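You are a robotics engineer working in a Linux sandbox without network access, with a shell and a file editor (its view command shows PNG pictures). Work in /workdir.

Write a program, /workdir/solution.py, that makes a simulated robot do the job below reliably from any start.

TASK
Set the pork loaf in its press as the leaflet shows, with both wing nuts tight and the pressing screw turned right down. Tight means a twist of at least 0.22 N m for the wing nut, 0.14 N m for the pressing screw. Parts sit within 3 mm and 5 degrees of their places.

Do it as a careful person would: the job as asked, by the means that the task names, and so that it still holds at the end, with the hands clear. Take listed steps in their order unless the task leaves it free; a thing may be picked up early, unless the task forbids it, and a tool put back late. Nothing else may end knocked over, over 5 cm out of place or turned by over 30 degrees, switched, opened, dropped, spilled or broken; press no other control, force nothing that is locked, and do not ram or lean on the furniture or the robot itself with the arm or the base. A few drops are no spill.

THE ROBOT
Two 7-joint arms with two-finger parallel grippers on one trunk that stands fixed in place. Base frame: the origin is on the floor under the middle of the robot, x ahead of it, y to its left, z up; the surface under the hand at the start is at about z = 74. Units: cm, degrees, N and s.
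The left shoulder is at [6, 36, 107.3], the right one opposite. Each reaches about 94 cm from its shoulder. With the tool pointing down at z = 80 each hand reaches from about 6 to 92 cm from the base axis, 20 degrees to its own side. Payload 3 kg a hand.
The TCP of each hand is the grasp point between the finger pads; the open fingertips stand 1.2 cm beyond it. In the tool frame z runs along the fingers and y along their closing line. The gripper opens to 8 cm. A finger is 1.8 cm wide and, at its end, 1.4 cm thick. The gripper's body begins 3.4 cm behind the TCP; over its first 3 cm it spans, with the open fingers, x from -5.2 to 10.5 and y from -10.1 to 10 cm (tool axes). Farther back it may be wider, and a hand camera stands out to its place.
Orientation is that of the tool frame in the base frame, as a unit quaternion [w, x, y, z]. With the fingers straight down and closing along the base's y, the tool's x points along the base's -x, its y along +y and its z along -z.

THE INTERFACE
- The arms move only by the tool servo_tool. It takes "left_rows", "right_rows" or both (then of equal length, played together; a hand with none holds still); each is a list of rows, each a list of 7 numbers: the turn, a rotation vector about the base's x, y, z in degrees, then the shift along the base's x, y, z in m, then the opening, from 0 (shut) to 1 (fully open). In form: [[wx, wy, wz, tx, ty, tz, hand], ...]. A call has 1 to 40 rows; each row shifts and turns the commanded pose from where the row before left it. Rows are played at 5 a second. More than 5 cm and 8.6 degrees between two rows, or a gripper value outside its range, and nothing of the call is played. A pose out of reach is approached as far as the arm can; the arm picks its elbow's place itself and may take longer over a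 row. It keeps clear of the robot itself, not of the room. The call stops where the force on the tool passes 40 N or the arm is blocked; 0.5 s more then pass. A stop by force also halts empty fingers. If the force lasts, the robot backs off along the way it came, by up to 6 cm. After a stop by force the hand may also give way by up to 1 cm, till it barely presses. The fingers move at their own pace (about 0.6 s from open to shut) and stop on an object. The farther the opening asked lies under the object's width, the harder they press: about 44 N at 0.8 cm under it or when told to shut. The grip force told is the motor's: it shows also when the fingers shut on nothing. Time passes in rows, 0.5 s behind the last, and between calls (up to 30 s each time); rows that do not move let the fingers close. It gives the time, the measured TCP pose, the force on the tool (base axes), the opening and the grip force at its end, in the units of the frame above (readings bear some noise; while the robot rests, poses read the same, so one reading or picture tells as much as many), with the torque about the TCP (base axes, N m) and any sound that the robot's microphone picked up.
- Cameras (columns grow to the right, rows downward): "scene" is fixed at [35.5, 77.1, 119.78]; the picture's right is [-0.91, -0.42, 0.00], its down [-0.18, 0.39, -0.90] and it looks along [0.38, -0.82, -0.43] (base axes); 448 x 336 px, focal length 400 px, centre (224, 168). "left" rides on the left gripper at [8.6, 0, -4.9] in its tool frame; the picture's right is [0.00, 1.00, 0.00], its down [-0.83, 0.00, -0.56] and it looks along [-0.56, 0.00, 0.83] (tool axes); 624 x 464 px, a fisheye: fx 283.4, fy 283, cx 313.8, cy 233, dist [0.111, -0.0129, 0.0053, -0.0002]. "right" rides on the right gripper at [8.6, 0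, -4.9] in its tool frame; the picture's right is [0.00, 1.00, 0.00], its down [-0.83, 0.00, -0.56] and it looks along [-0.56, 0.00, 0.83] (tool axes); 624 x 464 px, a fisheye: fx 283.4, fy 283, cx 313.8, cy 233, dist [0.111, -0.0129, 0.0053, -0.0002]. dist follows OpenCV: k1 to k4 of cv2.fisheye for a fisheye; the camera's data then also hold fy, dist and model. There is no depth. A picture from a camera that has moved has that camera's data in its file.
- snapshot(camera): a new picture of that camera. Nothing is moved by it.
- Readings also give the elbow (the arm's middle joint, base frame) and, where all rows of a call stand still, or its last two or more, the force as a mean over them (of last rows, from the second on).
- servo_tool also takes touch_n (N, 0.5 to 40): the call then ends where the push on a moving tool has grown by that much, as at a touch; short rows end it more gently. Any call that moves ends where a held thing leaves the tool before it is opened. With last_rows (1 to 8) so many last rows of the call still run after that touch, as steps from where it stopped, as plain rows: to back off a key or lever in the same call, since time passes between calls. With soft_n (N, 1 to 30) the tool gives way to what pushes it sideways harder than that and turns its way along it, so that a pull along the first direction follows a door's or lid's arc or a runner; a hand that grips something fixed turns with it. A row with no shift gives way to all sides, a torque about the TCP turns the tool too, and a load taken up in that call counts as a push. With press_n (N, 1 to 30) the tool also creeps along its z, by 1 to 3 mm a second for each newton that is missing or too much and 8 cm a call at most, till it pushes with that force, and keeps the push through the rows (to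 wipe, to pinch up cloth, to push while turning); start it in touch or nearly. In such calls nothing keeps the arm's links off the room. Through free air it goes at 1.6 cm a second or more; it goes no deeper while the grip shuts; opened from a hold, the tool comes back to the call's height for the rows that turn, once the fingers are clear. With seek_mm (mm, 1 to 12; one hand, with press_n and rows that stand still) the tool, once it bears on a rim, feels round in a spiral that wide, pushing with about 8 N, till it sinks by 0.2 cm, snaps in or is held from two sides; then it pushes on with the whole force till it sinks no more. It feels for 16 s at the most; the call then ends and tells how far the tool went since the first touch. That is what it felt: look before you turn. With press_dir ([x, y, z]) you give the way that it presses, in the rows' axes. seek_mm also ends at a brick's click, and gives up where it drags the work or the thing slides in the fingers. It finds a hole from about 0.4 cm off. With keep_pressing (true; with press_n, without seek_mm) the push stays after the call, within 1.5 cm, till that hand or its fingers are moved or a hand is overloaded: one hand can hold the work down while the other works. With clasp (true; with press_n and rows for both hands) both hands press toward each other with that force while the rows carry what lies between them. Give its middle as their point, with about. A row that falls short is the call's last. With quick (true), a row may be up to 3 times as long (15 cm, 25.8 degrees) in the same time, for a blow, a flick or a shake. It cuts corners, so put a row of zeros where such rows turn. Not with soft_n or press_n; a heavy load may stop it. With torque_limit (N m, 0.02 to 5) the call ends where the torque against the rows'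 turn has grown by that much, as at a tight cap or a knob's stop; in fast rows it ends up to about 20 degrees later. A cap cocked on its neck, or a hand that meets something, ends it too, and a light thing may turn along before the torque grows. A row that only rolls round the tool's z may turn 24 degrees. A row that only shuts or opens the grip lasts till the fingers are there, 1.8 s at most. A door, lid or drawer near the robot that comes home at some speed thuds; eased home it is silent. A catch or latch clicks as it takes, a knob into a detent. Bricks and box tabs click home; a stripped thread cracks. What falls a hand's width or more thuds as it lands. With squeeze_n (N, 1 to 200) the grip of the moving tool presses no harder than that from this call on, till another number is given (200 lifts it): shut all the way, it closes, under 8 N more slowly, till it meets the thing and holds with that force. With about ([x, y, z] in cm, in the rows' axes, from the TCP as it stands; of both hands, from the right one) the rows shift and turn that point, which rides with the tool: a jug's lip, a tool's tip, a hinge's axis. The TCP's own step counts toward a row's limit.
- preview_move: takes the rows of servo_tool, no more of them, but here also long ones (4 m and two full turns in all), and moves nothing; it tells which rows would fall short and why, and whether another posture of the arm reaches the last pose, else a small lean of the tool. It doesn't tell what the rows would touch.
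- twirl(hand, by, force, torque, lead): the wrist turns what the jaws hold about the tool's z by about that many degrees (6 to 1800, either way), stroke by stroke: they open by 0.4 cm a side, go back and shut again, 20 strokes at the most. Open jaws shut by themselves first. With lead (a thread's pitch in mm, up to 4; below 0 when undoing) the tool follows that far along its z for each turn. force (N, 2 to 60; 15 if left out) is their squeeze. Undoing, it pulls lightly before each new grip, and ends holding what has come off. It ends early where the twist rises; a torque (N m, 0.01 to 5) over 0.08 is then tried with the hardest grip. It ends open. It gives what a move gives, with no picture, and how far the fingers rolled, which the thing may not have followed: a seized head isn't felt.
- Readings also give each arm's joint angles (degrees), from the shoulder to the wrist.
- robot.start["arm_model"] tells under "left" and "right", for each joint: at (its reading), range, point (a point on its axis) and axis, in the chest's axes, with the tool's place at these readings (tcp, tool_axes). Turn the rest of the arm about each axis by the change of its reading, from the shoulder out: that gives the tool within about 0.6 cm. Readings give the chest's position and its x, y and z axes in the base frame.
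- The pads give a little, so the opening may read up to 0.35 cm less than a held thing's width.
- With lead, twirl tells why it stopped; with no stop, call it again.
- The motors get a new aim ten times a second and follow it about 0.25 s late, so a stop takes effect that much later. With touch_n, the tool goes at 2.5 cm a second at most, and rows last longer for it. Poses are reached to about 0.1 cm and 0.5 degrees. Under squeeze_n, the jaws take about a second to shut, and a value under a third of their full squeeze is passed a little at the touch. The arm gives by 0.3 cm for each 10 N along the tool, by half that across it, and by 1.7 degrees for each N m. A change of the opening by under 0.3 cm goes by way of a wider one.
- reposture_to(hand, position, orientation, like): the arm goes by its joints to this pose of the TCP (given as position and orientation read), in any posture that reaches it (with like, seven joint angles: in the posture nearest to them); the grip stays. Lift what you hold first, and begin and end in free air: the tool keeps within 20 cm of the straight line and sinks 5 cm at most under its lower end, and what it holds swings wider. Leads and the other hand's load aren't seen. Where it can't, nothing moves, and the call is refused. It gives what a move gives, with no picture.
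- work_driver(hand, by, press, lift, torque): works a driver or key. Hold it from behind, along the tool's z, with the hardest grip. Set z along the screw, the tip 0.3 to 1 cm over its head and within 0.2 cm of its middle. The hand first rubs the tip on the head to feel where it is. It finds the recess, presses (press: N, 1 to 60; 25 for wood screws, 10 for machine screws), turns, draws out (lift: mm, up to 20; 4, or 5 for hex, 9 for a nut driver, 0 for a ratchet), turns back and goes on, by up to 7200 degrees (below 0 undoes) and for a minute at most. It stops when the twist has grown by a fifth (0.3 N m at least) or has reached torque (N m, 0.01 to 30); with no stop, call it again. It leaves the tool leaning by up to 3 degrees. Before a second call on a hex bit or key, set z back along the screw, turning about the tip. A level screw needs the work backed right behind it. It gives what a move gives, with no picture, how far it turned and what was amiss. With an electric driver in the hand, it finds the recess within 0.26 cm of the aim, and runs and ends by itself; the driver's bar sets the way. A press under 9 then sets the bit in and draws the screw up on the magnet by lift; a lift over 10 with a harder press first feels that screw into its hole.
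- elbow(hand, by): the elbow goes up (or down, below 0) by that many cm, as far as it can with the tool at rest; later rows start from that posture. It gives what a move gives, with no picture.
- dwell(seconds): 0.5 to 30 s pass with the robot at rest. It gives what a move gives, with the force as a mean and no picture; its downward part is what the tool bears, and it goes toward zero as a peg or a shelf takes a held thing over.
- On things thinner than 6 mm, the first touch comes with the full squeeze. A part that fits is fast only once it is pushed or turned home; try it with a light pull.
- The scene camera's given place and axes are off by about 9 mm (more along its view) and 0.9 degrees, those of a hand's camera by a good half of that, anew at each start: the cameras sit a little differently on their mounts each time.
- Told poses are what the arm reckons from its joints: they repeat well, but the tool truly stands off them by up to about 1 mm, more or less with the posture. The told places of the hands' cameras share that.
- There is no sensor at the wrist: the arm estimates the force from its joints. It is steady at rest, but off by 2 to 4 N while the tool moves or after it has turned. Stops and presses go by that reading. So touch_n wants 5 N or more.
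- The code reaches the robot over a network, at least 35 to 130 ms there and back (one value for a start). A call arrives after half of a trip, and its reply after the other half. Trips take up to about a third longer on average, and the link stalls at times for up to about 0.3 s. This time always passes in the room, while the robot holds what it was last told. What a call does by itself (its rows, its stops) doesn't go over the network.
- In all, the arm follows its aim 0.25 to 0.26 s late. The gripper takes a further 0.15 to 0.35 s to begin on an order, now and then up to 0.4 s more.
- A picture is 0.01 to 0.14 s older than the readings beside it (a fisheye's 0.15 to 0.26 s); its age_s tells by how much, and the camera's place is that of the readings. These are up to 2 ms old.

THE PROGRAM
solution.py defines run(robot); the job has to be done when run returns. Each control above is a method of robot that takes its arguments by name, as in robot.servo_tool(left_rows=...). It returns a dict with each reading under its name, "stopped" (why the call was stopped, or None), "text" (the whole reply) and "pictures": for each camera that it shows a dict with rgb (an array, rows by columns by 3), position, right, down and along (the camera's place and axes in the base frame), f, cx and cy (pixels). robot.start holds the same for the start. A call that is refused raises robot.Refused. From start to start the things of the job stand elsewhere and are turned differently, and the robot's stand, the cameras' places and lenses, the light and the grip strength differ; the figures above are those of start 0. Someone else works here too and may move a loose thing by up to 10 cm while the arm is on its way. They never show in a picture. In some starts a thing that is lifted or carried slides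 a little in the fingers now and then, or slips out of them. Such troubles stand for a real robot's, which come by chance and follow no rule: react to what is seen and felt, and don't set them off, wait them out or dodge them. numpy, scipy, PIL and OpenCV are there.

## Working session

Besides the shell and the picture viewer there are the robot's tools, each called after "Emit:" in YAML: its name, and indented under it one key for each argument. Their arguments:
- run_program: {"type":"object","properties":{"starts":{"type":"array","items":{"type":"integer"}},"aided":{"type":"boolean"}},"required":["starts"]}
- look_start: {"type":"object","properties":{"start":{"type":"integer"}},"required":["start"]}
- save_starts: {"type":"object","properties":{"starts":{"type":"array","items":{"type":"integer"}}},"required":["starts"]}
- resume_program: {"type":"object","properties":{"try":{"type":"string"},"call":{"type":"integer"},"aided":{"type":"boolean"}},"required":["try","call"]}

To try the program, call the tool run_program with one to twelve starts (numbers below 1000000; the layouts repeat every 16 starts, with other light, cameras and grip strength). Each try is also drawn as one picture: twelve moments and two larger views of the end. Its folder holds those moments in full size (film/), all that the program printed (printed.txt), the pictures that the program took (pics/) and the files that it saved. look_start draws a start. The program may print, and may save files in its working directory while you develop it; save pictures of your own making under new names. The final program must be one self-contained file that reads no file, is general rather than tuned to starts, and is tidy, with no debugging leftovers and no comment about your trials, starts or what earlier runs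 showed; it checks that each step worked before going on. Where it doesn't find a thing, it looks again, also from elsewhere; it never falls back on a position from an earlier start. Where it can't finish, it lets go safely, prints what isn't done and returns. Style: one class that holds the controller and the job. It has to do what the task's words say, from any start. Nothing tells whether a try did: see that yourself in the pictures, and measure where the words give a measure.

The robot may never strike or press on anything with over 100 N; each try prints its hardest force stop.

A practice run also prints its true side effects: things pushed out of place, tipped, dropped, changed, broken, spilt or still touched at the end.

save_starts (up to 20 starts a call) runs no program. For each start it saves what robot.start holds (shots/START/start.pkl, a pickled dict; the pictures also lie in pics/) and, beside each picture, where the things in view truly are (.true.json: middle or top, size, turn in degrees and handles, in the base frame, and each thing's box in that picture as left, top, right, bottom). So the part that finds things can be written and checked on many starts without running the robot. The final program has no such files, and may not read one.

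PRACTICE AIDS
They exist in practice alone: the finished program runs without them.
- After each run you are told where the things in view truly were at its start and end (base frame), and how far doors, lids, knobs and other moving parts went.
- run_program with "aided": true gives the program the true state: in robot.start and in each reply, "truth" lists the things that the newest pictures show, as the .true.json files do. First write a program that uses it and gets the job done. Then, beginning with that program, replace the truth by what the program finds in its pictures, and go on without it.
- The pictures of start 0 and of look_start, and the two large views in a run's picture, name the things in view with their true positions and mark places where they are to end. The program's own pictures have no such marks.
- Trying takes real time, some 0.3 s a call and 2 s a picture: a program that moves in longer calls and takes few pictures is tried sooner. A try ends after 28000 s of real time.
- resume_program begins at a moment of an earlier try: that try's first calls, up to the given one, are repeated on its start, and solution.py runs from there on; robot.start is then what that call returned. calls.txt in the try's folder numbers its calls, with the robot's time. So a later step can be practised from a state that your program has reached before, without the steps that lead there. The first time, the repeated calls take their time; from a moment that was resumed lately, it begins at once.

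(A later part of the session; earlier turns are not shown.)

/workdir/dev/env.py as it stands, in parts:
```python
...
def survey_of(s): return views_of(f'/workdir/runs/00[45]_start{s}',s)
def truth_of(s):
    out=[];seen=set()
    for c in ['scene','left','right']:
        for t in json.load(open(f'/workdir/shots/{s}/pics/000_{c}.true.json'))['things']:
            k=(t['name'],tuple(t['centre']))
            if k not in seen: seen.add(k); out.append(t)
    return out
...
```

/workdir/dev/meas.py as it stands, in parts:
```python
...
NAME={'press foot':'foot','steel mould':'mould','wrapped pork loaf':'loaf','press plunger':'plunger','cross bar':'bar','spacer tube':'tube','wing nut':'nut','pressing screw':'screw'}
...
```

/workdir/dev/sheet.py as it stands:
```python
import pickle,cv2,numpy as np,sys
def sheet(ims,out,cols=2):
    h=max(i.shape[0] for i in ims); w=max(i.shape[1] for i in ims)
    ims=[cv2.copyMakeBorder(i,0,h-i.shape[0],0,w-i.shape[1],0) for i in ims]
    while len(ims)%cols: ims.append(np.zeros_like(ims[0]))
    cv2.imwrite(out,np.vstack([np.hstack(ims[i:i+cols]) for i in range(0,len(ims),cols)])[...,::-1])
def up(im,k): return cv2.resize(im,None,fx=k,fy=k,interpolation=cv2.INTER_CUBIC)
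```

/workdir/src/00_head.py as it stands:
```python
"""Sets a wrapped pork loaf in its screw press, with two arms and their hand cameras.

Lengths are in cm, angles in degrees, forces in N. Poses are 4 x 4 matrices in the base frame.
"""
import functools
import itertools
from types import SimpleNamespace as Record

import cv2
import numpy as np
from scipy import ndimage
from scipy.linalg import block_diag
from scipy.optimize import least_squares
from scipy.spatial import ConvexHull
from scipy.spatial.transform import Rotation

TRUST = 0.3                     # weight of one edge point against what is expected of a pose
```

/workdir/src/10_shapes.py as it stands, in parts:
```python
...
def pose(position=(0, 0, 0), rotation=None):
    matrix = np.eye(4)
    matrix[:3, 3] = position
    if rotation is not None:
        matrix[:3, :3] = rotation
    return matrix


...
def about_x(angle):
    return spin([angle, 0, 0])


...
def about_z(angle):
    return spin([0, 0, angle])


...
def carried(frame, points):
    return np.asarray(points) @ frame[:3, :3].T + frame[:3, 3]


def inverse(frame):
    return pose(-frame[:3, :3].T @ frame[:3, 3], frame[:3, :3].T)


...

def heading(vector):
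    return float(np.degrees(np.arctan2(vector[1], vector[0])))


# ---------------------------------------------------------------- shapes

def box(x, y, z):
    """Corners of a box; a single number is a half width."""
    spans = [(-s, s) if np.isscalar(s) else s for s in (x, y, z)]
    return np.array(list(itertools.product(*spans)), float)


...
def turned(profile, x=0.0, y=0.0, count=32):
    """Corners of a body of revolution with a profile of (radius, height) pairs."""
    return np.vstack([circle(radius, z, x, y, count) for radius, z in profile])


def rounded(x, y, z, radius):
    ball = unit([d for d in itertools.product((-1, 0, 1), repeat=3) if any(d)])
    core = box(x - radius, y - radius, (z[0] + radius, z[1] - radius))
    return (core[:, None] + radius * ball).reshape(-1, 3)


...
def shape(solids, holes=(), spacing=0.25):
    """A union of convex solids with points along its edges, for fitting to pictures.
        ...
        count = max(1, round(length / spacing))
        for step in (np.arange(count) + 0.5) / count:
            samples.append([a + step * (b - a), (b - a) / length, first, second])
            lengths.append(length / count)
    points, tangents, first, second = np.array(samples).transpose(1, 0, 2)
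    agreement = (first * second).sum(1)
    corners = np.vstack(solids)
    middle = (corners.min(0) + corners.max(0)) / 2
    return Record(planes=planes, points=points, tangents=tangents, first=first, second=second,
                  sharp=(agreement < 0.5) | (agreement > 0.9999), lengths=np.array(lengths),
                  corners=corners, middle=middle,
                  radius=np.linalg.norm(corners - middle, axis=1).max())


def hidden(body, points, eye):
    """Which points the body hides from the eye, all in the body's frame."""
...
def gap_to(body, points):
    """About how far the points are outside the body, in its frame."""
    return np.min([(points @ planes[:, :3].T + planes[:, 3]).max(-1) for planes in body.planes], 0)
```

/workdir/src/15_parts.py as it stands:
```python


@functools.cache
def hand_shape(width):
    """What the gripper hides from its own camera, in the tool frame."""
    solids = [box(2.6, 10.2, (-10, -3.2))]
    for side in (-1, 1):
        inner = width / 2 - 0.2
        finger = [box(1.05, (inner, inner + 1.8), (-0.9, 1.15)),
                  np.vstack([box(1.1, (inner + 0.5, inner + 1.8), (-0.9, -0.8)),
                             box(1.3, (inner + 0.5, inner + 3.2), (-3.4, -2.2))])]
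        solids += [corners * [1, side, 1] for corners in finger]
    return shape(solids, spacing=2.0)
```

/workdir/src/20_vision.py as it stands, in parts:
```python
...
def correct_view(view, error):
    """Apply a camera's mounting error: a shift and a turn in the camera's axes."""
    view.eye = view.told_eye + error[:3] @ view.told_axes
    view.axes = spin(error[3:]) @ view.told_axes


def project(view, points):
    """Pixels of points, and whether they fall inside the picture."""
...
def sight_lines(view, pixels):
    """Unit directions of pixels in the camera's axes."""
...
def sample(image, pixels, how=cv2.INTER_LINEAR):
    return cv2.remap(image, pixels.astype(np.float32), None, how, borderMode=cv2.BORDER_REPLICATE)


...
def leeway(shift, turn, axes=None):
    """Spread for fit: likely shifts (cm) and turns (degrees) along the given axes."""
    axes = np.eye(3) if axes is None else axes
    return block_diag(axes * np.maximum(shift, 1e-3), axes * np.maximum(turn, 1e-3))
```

View /workdir/v/a.png

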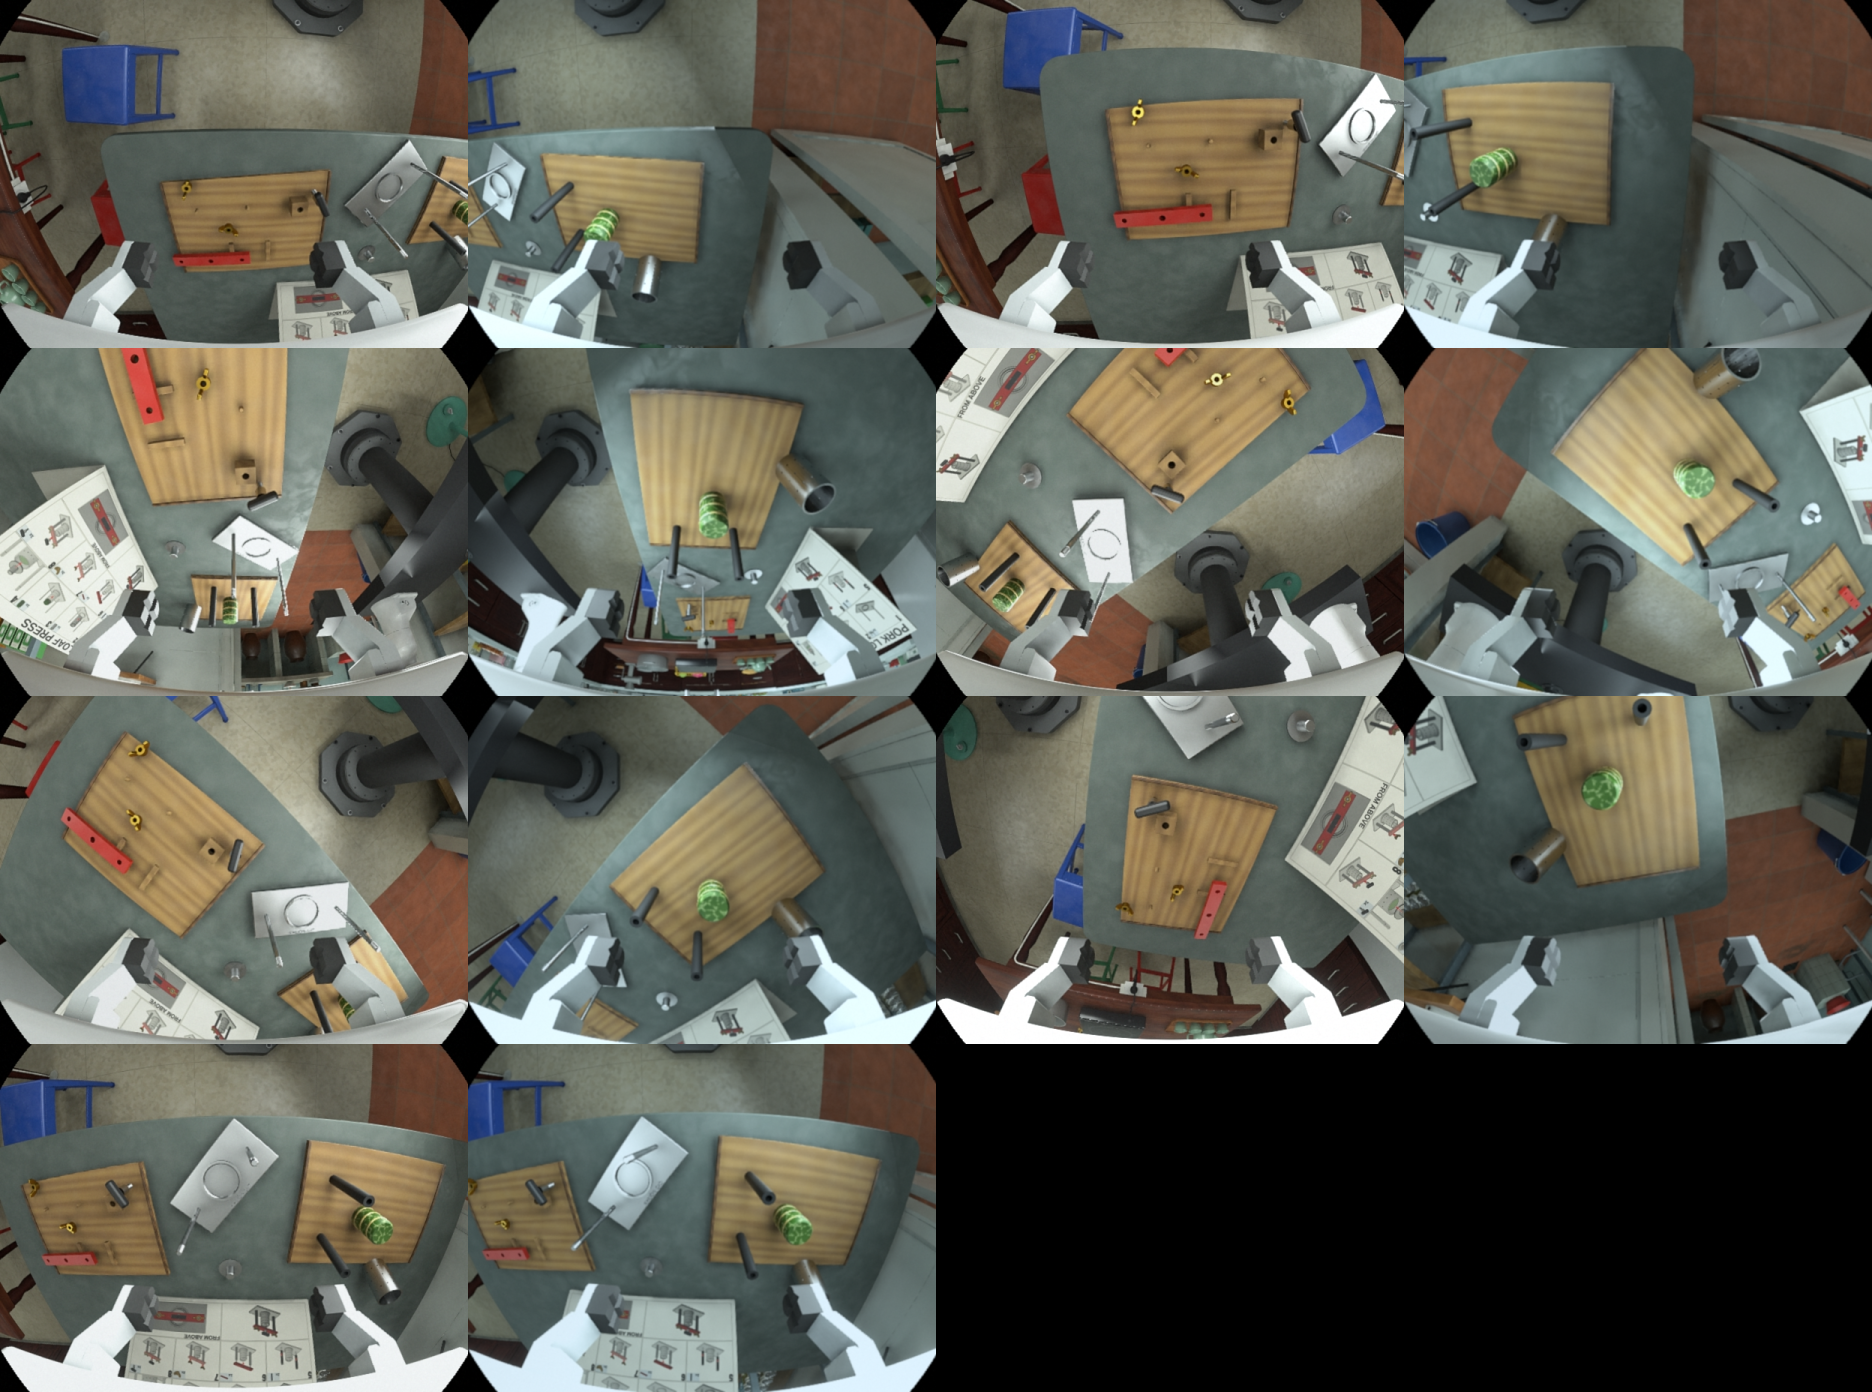

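```bash
cd /workdir && cat > /tmp/a.py <<'E'
import sys; sys.path.insert(0,'dev')
from env import *
from meas import NAME
for s in range(16):
    out=[]
    for t in truth_of(s):
        n=NAME.get(t['name'],t['name'].split()[-1])
        out.append('%s(%.0f,%.0f%s%s)'%(n,*t['centre'][:2],' y%d'%t['yaw'] if n in('foot','bar','board') else '',' T%d z%.1f'%(t['tilt'],t['foot_top_z'][0]) if t['tilt'] or t['foot_top_z'][0] not in(74.0,74.8) else ''))
    print(s,' '.join(out))
E
python3 /tmp/a.py; cat runs/006_start3/printed.txt | tail -32 | cut -c1-220
```

```text
0 foot(64,-2 y24) mould(76,24) loaf(80,36) plunger(56,35 T12 z73.8) bar(72,-25 y90) tube(64,18) tube(76,18) nut(56,-27) nut(72,-37) screw(63,-13 T104 z73.8) board(71,-31 y-90) board(70,28 y-90)
1 foot(75,-7 y40) mould(76,18) loaf(86,29) plunger(76,33) bar(84,-33 y41 T7 z74.8) tube(70,12) tube(82,12) nut(67,-40) nut(63,-47) screw(70,-32) board(76,22 y-90) board(78,-38 y-89)
2 foot(69,-3 y168) mould(55,32) loaf(83,35) plunger(68,37) bar(73,-47 y105 T2 z74.8) tube(66,17) tube(78,16) nut(62,-34) nut(66,-39) screw(65,-16) board(73,27 y-93) board(72,-32 y-97) leaflet(100,2)
3 foot(64,-1 y-87) mould(80,26) loaf(83,40) plunger(62,34) bar(55,-34 y126 T8 z73.8) tube(66,18) tube(78,19) nut(70,-34) nut(68,-48) screw(55,-20) board(70,-34 y-80) board(72,29 y-86)
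4 foot(69,17 y-176) mould(80,47) loaf(71,52) plunger(58,36) bar(58,-29 y102 T30 z74.0) tube(64,35) tube(76,36) nut(59,8) nut(67,-25) screw(73,3 T0 z75.2) board(69,46 y-84) board(73,-14 y-94)
5 foot(74,-2 y40) mould(58,1) loaf(73,40) plunger(85,32 T15 z73.9) bar(86,-34 y-40 T8 z74.0) tube(64,17) tube(75,16) nut(69,-34) nut(73,-46) screw(59,-26) board(71,-31 y-93) board(70,27 y-96)
6 foot(80,9 y95) mould(56,26 T11 z73.9) loaf(76,40) plunger(83,28) bar(61,-40 y-19) tube(65,26) tube(77,26) nut(62,-15) nut(55,-29) screw(64,-0) board(71,-21 y-90) board(71,37 y-90)
7 foot(67,-8 y140) mould(88,28 T11 z74.0) loaf(74,20) plunger(87,-6) bar(84,-46 y-83 T2 z75.2) tube(67,13) tube(79,12) nut(76,-42) nut(66,-49) screw(68,-25) board(73,23 y-94)
8 foot(75,9 y-87) mould(64,17) loaf(82,51) plunger(60,4) bar(54,-17 y81 T4 z74.0) tube(63,29) tube(75,28) nut(64,-25) nut(60,-29) screw(66,-19) board(70,39 y-95) board(70,-24 y-83)
9 foot(74,-3 y-94) mould(62,-4) loaf(72,36) plunger(57,17) bar(71,-47 y-99 T2 z75.0) tube(66,16) tube(78,16) nut(67,-27) nut(61,-44) screw(57,-21) board(72,26 y-88) board(69,-34 y-83)
10 foot(74,1 y-23) mould(55,26) loaf(67,33) plunger(56,8) bar(76,-44 y-102 T2 z74.8) tube(67,21) tube(79,21) nut(66,-38) nut(61,-43) screw(60,-32) board(70,-30 y-84) board(72,31 y-87)
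11 foot(71,-7 y-177) mould(79,33) loaf(68,29) plunger(84,17 T18 z73.9) bar(71,-35 y68 T3 z74.8) tube(64,16) tube(76,15) nut(56,-24) nut(61,-38) screw(55,-17) board(71,26 y-96) board(71,-31 y-90)
12 foot(71,-2 y-35) mould(57,26 T13 z73.8) loaf(83,33) plunger(70,40) bar(71,-37 y60) tube(65,20) tube(77,19) nut(59,-35) nut(63,-51) screw(61,-24) board(72,30 y-96) board(71,-31 y-90)
13 foot(76,7 y9) mould(83,40 T12 z73.8) loaf(69,48) plunger(59,5) bar(72,-40 y-89 T2 z74.8) tube(64,24) tube(76,25) nut(55,-30) nut(62,-46) screw(68,-18) board(69,35 y-84) board(71,-26 y-90)
14 foot(77,8 y87) mould(77,47) loaf(90,37 T90 z73.5) plunger(57,45 T14 z73.9) bar(71,-27 y95 T24 z74.8) tube(64,28) tube(76,28) nut(74,-15) nut(58,-23) screw(67,-8) board(70,-22 y-100) board(71,38 y-94)
15 foot(69,2 y-148) mould(76,27) loaf(84,29) plunger(55,25) bar(82,-27 y-106 T14 z74.3) tube(67,21) tube(79,21) nut(70,-22) nut(66,-32) screw(57,-18) board(71,-26 y-90) board(73,31 y-88)
turn p [63.99 -8.2  90.2 ] rv [ -0.1  -0.1 -30.3] F [0.9, -0.7, 6.0] T -0.22 w 4.05 39.5 t 59.9  {}
back p [63.98 -8.19 89.93] rv [  0.   -0.3 149.7] F [-0.9, -1.0, -0.1] T -0.08 w 4.09 38.6 t 65.2  {}
turn p [63.98 -8.23 89.85] rv [ -0.2  -0.3 -30.1] F [-0.7, -0.3, 4.1] T -0.24 w 4.09 39.5 t 68.2  {}
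back p [63.96 -8.21 89.35] rv [  0.2   0.8 149.8] F [-1.4, -3.1, -5.3] T 0.05 w 1.76 38.6 t 74.0  {}
turn p [64.1  -8.45 88.41] rv [ -0.1  -0.7 -30.3] F [-1.7, -9.7, 4.0] T -0.19 w 1.73 39.5 t 76.9  {}
back p [63.97 -8.3  87.96] rv [ -0.2   0.  150. ] F [-1.7, -3.3, -1.1] T 0.11 w 1.73 38.7 t 82.7  {}
twirl p [64.28 -8.46 87.76] rv [  0.5  -0.6 -30.5] F [1.2, 0.2, 1.4] T -0.16 w 2.86 0.0 t 124.4  {}
]
left_mean force: [0.91, -0.38, -0.59]
left_wrist_torque: [0.11, -0.01, 0.22]
left_gripper_width: 7.99
left_grasp_force: 0.0
left_joint angles: [-3.3, -30.7, -6.0, 153.6, -3.7, 57.0, -6.5]
left_elbow: [-3.08, 36.32, 138.7]
right_position: [64.28, -8.46, 87.76]
right_orientation: [0.005, 0.263, 0.965, 0.004]
right_wrist_force: [1.2, 0.2, 1.4]
right_mean force: [0.95, 0.1, 1.46]
right_wrist_torque: [0.12, 0.07, -0.16]
right_gripper_width: 2.86
right_grasp_force: 0.0
right_joint angles: [26.9, 30.1, -1.8, 106.4, 1.3, 42.9, 55.0]
right_elbow: [26.61, -25.8, 130.5]
chest position: [0.01, 0.0, 107.29]
chest axes: [[1.0, 0.0, 0.0], [0.0, 1.0, 0.0], [0.0, 0.0, 1.0]]
fingers rolled: 720.0
strokes: 5
go right [63.6 -1.2 75.5] -> [63.56, -1.21, 77.12] F [0.1, -0.5, 0.3] w 7.99 stopped in row 13 (right hand): the force on the tool changed by as much as was asked; the commanded pose now lies on the row's line, as far al
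close p [63.55 -1.2  77.24] rv [ 0.2  0.  45. ] F [-0.4, 0.1, -0.2] T 0.05 w 0.0 27.8 t 136.8  {}
drag p [69.28 -1.26 77.34] rv [ 0.1 -0.6 65.1] F [-12.0, -5.0, 3.7] T -0.15 w 0.0 28.1 t 141.3  {}
drag p [73.81 -1.09 77.42] rv [-0.5 -0.2 79.4] F [-13.4, -3.8, 5.6] T -0.2 w 0.0 28.2 t 144.9  {}
open p [73.71 -1.22 77.37] rv [-0.9 -1.5 79.1] F [-1.2, -1.0, -1.5] T 0.03 w 7.99 0.0 t 148.2  {}
```

```bash
cd /workdir && cat > /tmp/a.py <<'E'
import sys; sys.path.insert(0,'dev')
from env import *
def tints(v):
    L=np.log(v.colour+5); return np.dstack([L[...,0]-L[...,1],L[...,2]-L[...,1],L.mean(2)])
X,Y=np.meshgrid(np.arange(56,88,.5),np.arange(-55,58,.5),indexing='ij'); P=np.stack([X,Y,0*X+74],-1)
ims=[]
for s in (7,4,13,10):
    V=survey_of(s); row=[]
    for v in V:
        px,ok=project(v,P); t=sample(tints(v),px)[ok&(px[...,1]<330)]
        t=t[(abs(t[:,:2])<.3).all(1)&(t[:,0]-t[:,1]<.2)]
        m=np.median(t,0)
        for _ in range(8):
            w=np.exp(-.5*(((t-m)/[.03,.03,.25])**2).sum(1)); m=w@t/w.sum()
        row.append(m); v.ref=m
    print(s,np.array(row)[0::2].T.round(3),np.array(row)[1::2].T.round(3),sep='\n')
    for v in (V[12],):
        d=tints(v)-v.ref
        ims+=[v.rgb,np.clip(128+np.dstack([d[...,0]*700,d[...,2]*80,d[...,1]*700]),0,255).astype(np.uint8)]
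sheet(ims,'v/a.png',2)
E
python3 /tmp/a.py
```

```text
7
[[-0.11 -0.1  -0.09 -0.1  -0.1  -0.11 -0.11]
 [-0.06 -0.06 -0.05 -0.06 -0.06 -0.06 -0.07]
 [ 4.75  4.84  4.83  4.76  4.75  4.76  4.63]]
[[-0.18 -0.18 -0.17 -0.18 -0.18 -0.18 -0.18]
 [-0.02 -0.02 -0.01 -0.02 -0.03 -0.03 -0.02]
 [ 4.75  4.74  4.77  4.74  4.46  4.57  4.55]]
4
[[-0.13 -0.13 -0.12 -0.12 -0.13 -0.13 -0.13]
 [-0.08 -0.08 -0.08 -0.08 -0.08 -0.08 -0.08]
 [ 4.77  4.77  4.76  4.77  4.74  4.72  4.68]]
[[-0.11 -0.11 -0.11 -0.11 -0.11 -0.11 -0.11]
 [-0.1  -0.1  -0.1  -0.1  -0.1  -0.1  -0.1 ]
 [ 4.55  4.74  4.66  4.64  4.67  4.59  4.63]]
13
[[-0.05 -0.05 -0.04 -0.05 -0.05 -0.05 -0.05]
 [-0.1  -0.1  -0.09 -0.1  -0.09 -0.1  -0.1 ]
 [ 4.76  4.78  4.75  4.73  4.75  4.73  4.67]]
[[-0.06 -0.06 -0.07 -0.06 -0.07 -0.06 -0.07]
 [-0.11 -0.11 -0.1  -0.11 -0.11 -0.11 -0.11]
 [ 4.59  4.76  4.78  4.68  4.67  4.63  4.64]]
10
[[-0.09 -0.09 -0.08 -0.09 -0.09 -0.09 -0.09]
 [-0.05 -0.05 -0.04 -0.05 -0.05 -0.06 -0.05]
 [ 4.75  4.78  4.76  4.7   4.73  4.71  4.63]]
[[-0.16 -0.15 -0.15 -0.15 -0.16 -0.16 -0.15]
 [-0.01 -0.   -0.   -0.01 -0.   -0.01 -0.01]
 [ 4.66  4.83  4.8   4.69  4.68  4.6   4.6 ]]
```

View /workdir/v/a.png

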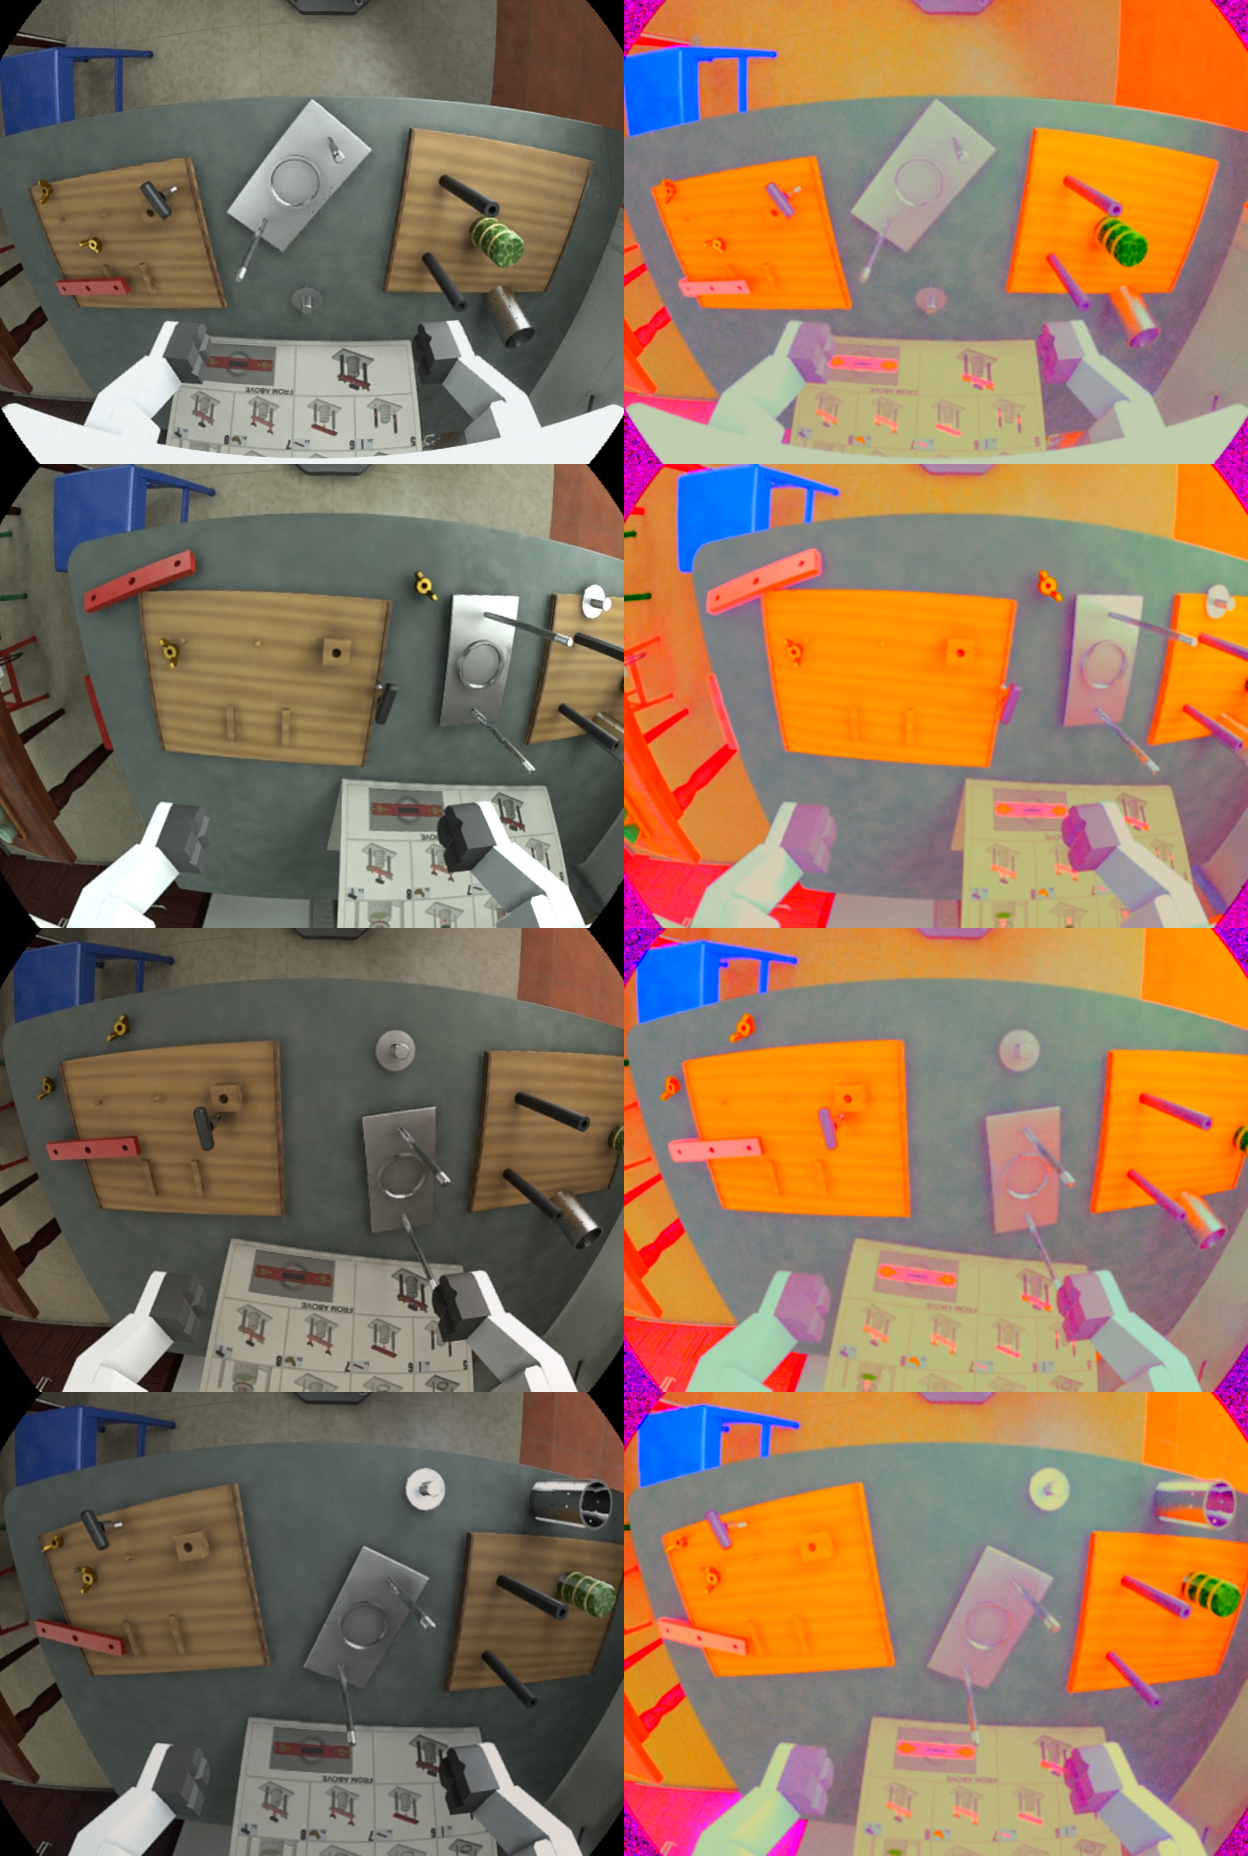

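```bash
cd /workdir && python3 - <<'E'
import re
s=open('src/10_shapes.py').read()
s=s.replace('''def heading(vector):
    return float(np.degrees(np.arctan2(vector[1], vector[0])))
''','''def heading(vector):
    return np.degrees(np.arctan2(vector[..., 1], vector[..., 0]))


def wrapped(angle):
    return (angle + 180) % 360 - 180


def ramp(value, low, high):
    return np.clip((value - low) / (high - low), 0, 1)
''')
s=s.replace('''    return Record(planes=planes, points=points,''','''    return Record(solids=solids, planes=planes, points=points,''')
open('src/10_shapes.py','w').write(s)
p=open('src/15_parts.py').read()
p=p+'''

# ---------------------------------------------------------------- the things

def cylinder(radius, low, high, x=0.0, y=0.0, edge=0.0, count=32):
    profile = [(radius - edge, low), (radius - 0.3 * edge, low + 0.3 * edge), (radius, low + edge)]
    profile += [(r, low + high - z) for r, z in profile]
    return turned(sorted(set(profile)), x, y, count)


def foot_shape():
    rod = [(0.38, PLATE), (0.38, ROD_TOP - 0.1), (0.28, ROD_TOP)]
    return shape([box(9.5, 5, (0, PLATE)), cylinder(3.4, PLATE, RING_TOP)]
                 + [turned(rod, x) for x in RODS], [(3.0, 0, 0, RING_TOP, 1)])


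def nut_shape():
    rim = [(0.5, 0.4), (0.9, 0.4), (1.45, 0.6), (2.1, 1.6), (2, 2.3), (1.35, 2.3), (0.7, 1.1)]
    wing = np.array([(x, y, z) for x, z in rim for y in (-0.22, 0.22)])
    return shape([cylinder(0.9, 0, 1.2), wing, wing * [-1, 1, 1]],
                 [(0.39, 0, 0, 1.2, 1), (0.39, 0, 0, 0, -1)], 0.12)


def bar_shape():
    holes = [(radius, x, 0, z, side) for radius, x in ((0.44, RODS[0]), (0.44, RODS[1]), (0.55, 0))
             for z, side in ((0, -1), (1.2, 1))]
    return shape([box(8.8, 1.4, (0, 1.2))], holes)


def pipe_shape(outer, inner, height):
    return shape([cylinder(outer, 0, height, count=48 if outer > 2 else 32)],
                 [(inner, 0, 0, height, 1), (inner, 0, 0, 0, -1)])


def rests(*choices):
    """Orientations to look for a thing in, from triples of a lean, a range of yaws and its step."""
    return [about_z(yaw) @ about_x(lean) for lean, span, step in choices
            for yaw in range(0, span, step)]


@functools.cache
def kinds():
    """Each kind of thing: its shape, its colour, and how it may lie. Origin: middle of the base."""
    round_ended = rests((0, 1, 1), (90, 180, 15))
    board = [box(16.5, 12.5, (0, BOARD))] + [box(x, 12.5, (BOARD, BOARD + 0.4))
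                                             for x in ((-16.5, -15.9), (15.9, 16.5))]
    tent = np.vstack([box(21, 9.65, (0, 0.01)), box(21, 0.01, (26.5, 26.51))])
    screw = [turned([(0.37, 0), (0.45, 0.08), (0.45, SHANK)]), cylinder(0.9, SHANK, 4.5),
             rounded(2.6, 0.7, (4.5, 6), 0.45)]
    table = {
        "board": (shape(board, spacing=0.5), "bamboo", rests((0, 180, 4))),
        "leaflet": (shape([tent], spacing=0.5), "paper", rests((0, 180, 5))),
        "foot": (foot_shape(), "steel", rests((0, 180, 6))),
        "bar": (bar_shape(), "red", rests((0, 180, 6), (45, 360, 6), (90, 180, 6))),
        "loaf": (shape([cylinder(2.38, 0, 7.8, edge=0.55)]), "green", round_ended),
        "tube": (pipe_shape(0.89, 0.43, 12), "dark", rests((0, 1, 1), (90, 180, 8))),
        "nut": (nut_shape(), "brass", rests((0, 180, 20), (100, 360, 20), (180, 180, 20))),
        "screw": (shape(screw, spacing=0.15), "dark", rests((0, 180, 20), (104, 360, 15))),
        "mould": (pipe_shape(2.88, 2.56, 9), "steel", round_ended),
        "plunger": (shape([cylinder(2.5, 0, 0.4, count=48), cylinder(0.87, 0.4, 3)]), "steel",
                    rests((0, 1, 1), (122, 360, 20), (180, 1, 1))),
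    }
    return {name: Record(name=name, body=body, colour=colour, rests=ways)
            for name, (body, colour, ways) in table.items()}


@functools.cache
def rack_shape():
    """The block, pegs and rails that one of the boards carries."""
    rails = [box((x - 0.5, x + 0.5), (3, 9), (BOARD, BOARD + 0.8)) for x in (-4, 4)]
    pegs = [cylinder(0.3, BOARD, BOARD + 1, x, -6, count=12) for x in (0, 10)]
    return shape([box((-11.6, -8.4), (-7.6, -4.4), (BOARD, BOARD + 2.6))] + rails + pegs,
                 [(0.55, -10, -6, BOARD + 2.6, 1)])
'''
open('src/15_parts.py','w').write(p)
h=open('src/00_head.py').read()
h+='''
PLATE, RING_TOP, ROD_TOP = 1.0, 1.6, 16.0       # heights on the press foot
RODS = (-7.0, 7.0)
SHANK = 2.3                     # length of the pressing screw below its collar
BOARD = 0.8                     # thickness of the boards
'''
open('src/00_head.py','w').write(h)
E
cat > src/25_calibration.py <<'E'


# ---------------------------------------------------------------- calibration

def features(view):
    """Sight lines and descriptors of a picture's distinctive spots."""
    grey = cv2.cvtColor(view.rgb, cv2.COLOR_RGB2GRAY)
    grey = np.clip(grey * (110 / max(20, np.median(grey))), 0, 255).astype(np.uint8)
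    finder = cv2.SIFT_create(1500, contrastThreshold=0.015, enable_precise_upscale=True)
    spots, descriptors = finder.detectAndCompute(grey, None)
    lines = sight_lines(view, np.array([spot.pt for spot in spots]))
    central = lines[:, 2] > 0.5
    return lines[central], np.sqrt(descriptors / descriptors.sum(1, keepdims=True))[central]


def matches(views):
    """Spots seen in two views: the numbers of both views and the sight line in each."""
    found, pairs = [features(view) for view in views], []
    for i, j in itertools.combinations(range(len(views)), 2):
        base = views[j].eye - views[i].eye
        likeness = found[i][1] @ found[j][1].T
        partner = likeness.argmax(1)
        second, first = np.partition(likeness, -2, axis=1)[:, -2:].T
        good = (1 - first < 0.7 * (1 - second)) & (likeness.argmax(0)[partner] == range(len(first)))
        lines, others = found[i][0][good], found[j][0][partner[good]]
        a, b = lines @ views[i].axes, others @ views[j].axes
        normal = np.cross(a, b)
        size = (normal * normal).sum(1) + 1e-9
        depths = np.array([(np.cross(base, ray) * normal).sum(1) / size for ray in (b, a)])
        good = (depths.min(0) > 15) & (abs(normal @ base) / np.sqrt(size) < 1.5 + 0.03 * depths[0])
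        pairs.append((np.full(good.sum(), i), np.full(good.sum(), j), lines[good], others[good]))
    return [np.concatenate(column) for column in zip(*pairs)]


def mounting_errors(views):
    """How each hand's camera sits off its told place, from sight lines that have to meet."""
    first, second, lines, others = matches(views)
    slack = np.array([0.08] * 3 + [0.1] * 3)

    def misses(values, scale):
        mounts, wobble = values[:12].reshape(2, 6), values[12:].reshape(-1, 6)
        for view, own in zip(views, wobble if len(wobble) else np.zeros((len(views), 6))):
            correct_view(view, mounts[HANDS.index(view.hand)] + own)
        axes, eyes = np.array([view.axes for view in views]), np.array([view.eye for view in views])
        a = np.einsum("ni,nij->nj", lines, axes[first])
        b = np.einsum("ni,nij->nj", others, axes[second])
        base = eyes[second] - eyes[first]
        across_a, across_b = np.cross(base, a), np.cross(base, b)
        pixels = views[0].focal[0] * (a * across_b).sum(1) / np.sqrt(
            (across_a ** 2).sum(1) + (across_b ** 2).sum(1))
        robust = np.sign(pixels) * scale * np.sqrt(np.log1p((pixels / scale) ** 2))
        return np.concatenate([robust, mounts.ravel(), (wobble / slack).ravel()])

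    values = np.zeros(12)
    for scale in (3, 1, 0.5):
        values = least_squares(misses, values, args=(scale,)).x
    values = least_squares(misses, np.r_[values, np.zeros(6 * len(views))], args=(0.5,),
                           max_nfev=8).x
    return dict(zip(HANDS, values[:12].reshape(2, 6)))
E
cat > src/30_search.py <<'E'


# ---------------------------------------------------------------- colours

def tints(view):
    """Logarithms of red over green, blue over green, and brightness."""
    logs = np.log(view.colour + 5)
    return np.dstack([logs[..., 0] - logs[..., 1], logs[..., 2] - logs[..., 1], logs.mean(2)])


def table_tint(views, height):
    """The commonest pale tint on the table in front of the robot, as one camera sees it."""
    points = np.mgrid[56:88:1.0, -55:56:1.0, height:height + 1].reshape(3, -1).T
    seen = []
    for view in views:
        pixels, inside = project(view, points)
        seen.append(sample(tints(view), pixels[None])[0, inside, :2])
    seen = np.vstack(seen)
    seen = seen[(abs(seen) < 0.35).all(1) & (seen[:, 0] - seen[:, 1] < 0.2)]
    tint = np.median(seen, 0)
    for _ in range(12):
        weights = np.exp(-0.5 * (((seen - tint) / 0.025) ** 2).sum(1))
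        tint = weights @ seen / weights.sum()
    return tint


def paint(view, tint):
    """Give the view a map of how well each pixel fits each colour, and whether it is unhidden."""
    red, blue, light = np.moveaxis(cv2.GaussianBlur(tints(view), (0, 0), 0.6) - [*tint, 0], 2, 0)
    table = np.exp(-0.5 * ((red / 0.03) ** 2 + (blue / 0.03) ** 2))
    light = light - (np.median(light[table > 0.7]) if np.mean(table > 0.7) > 0.03 else 4.7)
    warm = red - blue
    grey = ramp(red + blue, 0.02, 0.08) * ramp(warm, 0.3, 0.15)
    maps = dict(
        table=table,
        bamboo=ramp(warm, 0.3, 0.45) * ramp(red, 0.1, 0.18) * ramp(red, 0.6, 0.5),
        paper=ramp(light, 0, 0.25) * ramp(warm, 0.03, 0.07) * ramp(warm, 0.3, 0.2),
        steel=np.maximum(grey, ramp(light, 0.6, 0.9) * ramp(warm, 0.3, 0.15)),
        dark=grey * ramp(light, 0.4, 0),
        red=ramp(red, 0.5, 0.7) * ramp(blue, -0.45, -0.3),
        green=ramp(red, 0.1, 0) * ramp(blue, -0.15, -0.3),
        brass=ramp(red + blue, -0.15, -0.35) * ramp(red, 0.05, 0.15))
    rows, columns = table.shape
    coarse = np.mgrid[2:rows:4, 2:columns:4][::-1].transpose(1, 2, 0)
    lines, back = sight_lines(view, coarse.reshape(-1, 2)) @ view.axes, inverse(view.tool)
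    covered = hidden(hand_shape(round(view.width, 1)), carried(back, view.eye + 25 * lines),
                     carried(back, view.eye)).reshape(coarse.shape[:2])
    clear = cv2.resize((~ndimage.binary_dilation(covered)).astype(np.uint8), (columns, rows))
    layers = [maps[colour] for colour in COLOURS] + [np.ones_like(table)]
    view.paint = (255 * np.dstack(layers) * clear[..., None]).astype(np.uint8)


def votes(views, points):
    """For each point the share of the views that show each colour there, and how many see it."""
    total = np.zeros((*points.shape[:-1], len(COLOURS) + 1), np.float32)
    for view in views:
        pixels, inside = project(view, points)
        columns, rows = (pixels[inside] + 0.5).astype(int).T
        total[inside] += view.paint[rows, columns]
    return total[..., :-1] / (total[..., -1:] + 100), total[..., -1] / 255


# ---------------------------------------------------------------- finding things

def grid(pitch):
    """x and y of the cells of a map of the work area."""
    return np.mgrid[AREA[0, 0]:AREA[0, 1]:pitch, AREA[1, 0]:AREA[1, 1]:pitch].transpose(1, 2, 0)


def colour_volume(views, ground):
    """Votes in layers 0.5 cm apart above the ground, which is a map of heights of that pitch."""
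    @functools.cache
    def layer(level):
        shares = votes(views, np.dstack([grid(0.5), ground + 0.5 * level]))[0]
        return np.pad(shares.transpose(2, 0, 1), ((0, 0), (60, 60), (60, 60)))

    return Record(layer=layer, ground=ground)


def resting(kind, rotation, place):
    """The pose of a thing turned so, with its middle over the place and its lowest point on it."""
    middle = rotation @ kind.body.middle
    lowest = (kind.body.corners @ rotation[2]).min()
    return pose(np.asarray(place) - [middle[0], middle[1], lowest], rotation)


@functools.cache
def probes(name):
    """Points in a thing, and points beside it."""
    body = kinds()[name].body
    low, high = body.corners.min(0) - 2, np.minimum(body.corners.max(0) + 2, [99, 99, 14])
    points = np.random.default_rng(0).uniform(low, high, (20000, 3))
    gaps = gap_to(body, points)
    return points[gaps < -0.1][:80], points[(gaps > 0.8) & (gaps < 2)][:160]


def proposals(kind, volume, allowed, count):
    """The poses in which the thing covers most of its colour and leaves least of it beside it."""
    colour, (rows, columns), found = COLOURS.index(kind.colour), allowed.shape, []
    for rotation in kind.rests:
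        frame, merit = resting(kind, rotation, (0, 0, 0)), np.zeros((rows, columns), np.float32)
        for points, weight in zip(probes(kind.name), (1, -0.6)):
            cells = np.round(carried(frame, points) * 2).astype(int)
            cells = cells[cells[:, 2] >= 0][:80]
            for x, y, level in cells + [60, 60, 0]:
                level -= level % 2 * (level > 6)
                merit += weight / len(cells) * volume.layer(level)[colour, x:x + rows, y:y + columns]
        merit *= allowed
        peaks = np.argwhere((merit == ndimage.maximum_filter(merit, 5)) & (merit > 0.08))
        found += [(merit[x, y], np.array([x, y]), rotation) for x, y in peaks]
    chosen = []
    for merit, cell, rotation in sorted(found, key=lambda item: -item[0]):
        rivals = [other for _, spot, other in chosen if np.linalg.norm(spot - cell) < 5]
        if sum(abs(other[2, 2] - rotation[2, 2]) < 0.05 for other in rivals) < 3:
            chosen.append((merit, cell, rotation))
        if len(chosen) == count:
            break
    return [(merit, resting(kind, rotation, [*grid(0.5)[x, y], volume.ground[x, y]]))
            for merit, (x, y), rotation in chosen]


def nearest_views(views, point, count):
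    """The nearest views in which the point is not hidden by the hand."""
    showing = [view for view in views if votes([view], point[None])[1][0] > 0.5]
    return sorted(showing, key=lambda view: np.linalg.norm(view.eye - point))[:count]


def search(kind, views, volume, allowed, others, count=14):
    """The best pose of a thing among the allowed cells, as fit gives it, or None."""
    lean = 0.5 if kind.name in ("board", "leaflet", "foot") else 8
    best = None
    for merit, frame in proposals(kind, volume, allowed, count):
        near = nearest_views(views, carried(frame, kind.body.middle), 7)
        found = fit(kind.body, frame, near, leeway([0.6, 0.6, 0.3], [lean, lean, 8]), others)
        found = fit(kind.body, found.frame, near, leeway([0.2] * 3, [lean / 2] * 2 + [4]), others)
        found.merit = merit
        if best is None or found.score + 0.3 * merit > best.score + 0.3 * best.merit:
            best = found
    return best
E
cat >> src/00_head.py <<'E'
HANDS = ("left", "right")
AREA = np.array([[44.0, 116.0], [-66.0, 70.0]])     # x and y of the region that is searched
COLOURS = ("table", "bamboo", "paper", "steel", "dark", "red", "green", "brass")
E
cat > /tmp/a.py <<'E'
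import sys; sys.path.insert(0,'dev')
from env import *
ims=[]
for s in (7,13):
    V=survey_of(s); t=time.time()
    tint={h:table_tint([v for v in V if v.hand==h],74) for h in HANDS}
    for v in V: paint(v,tint[v.hand])
    print(tint,time.time()-t)
    vol=colour_volume(V,np.full(grid(.5).shape[:2],74.4))
    for lv in (0,2,10):
        L=vol.layer(lv)[:,60:-60,60:-60]
        for ch in ([3,1,0],[5,6,7],[4,4,2]):
            ims.append(up((L[ch].transpose(1,2,0)*255).astype(np.uint8)[::-1,::-1].copy(),2))
    print(time.time()-t)
sheet(ims,'v/a.png',3)
E
python3 /tmp/a.py
```

```text
{'left': array([-0.18, -0.02], dtype=float32), 'right': array([-0.1 , -0.06], dtype=float32)} 0.6238882541656494
0.7717537879943848
{'left': array([-0.06, -0.11], dtype=float32), 'right': array([-0.05, -0.1 ], dtype=float32)} 0.6110303401947021
0.7506840229034424
```

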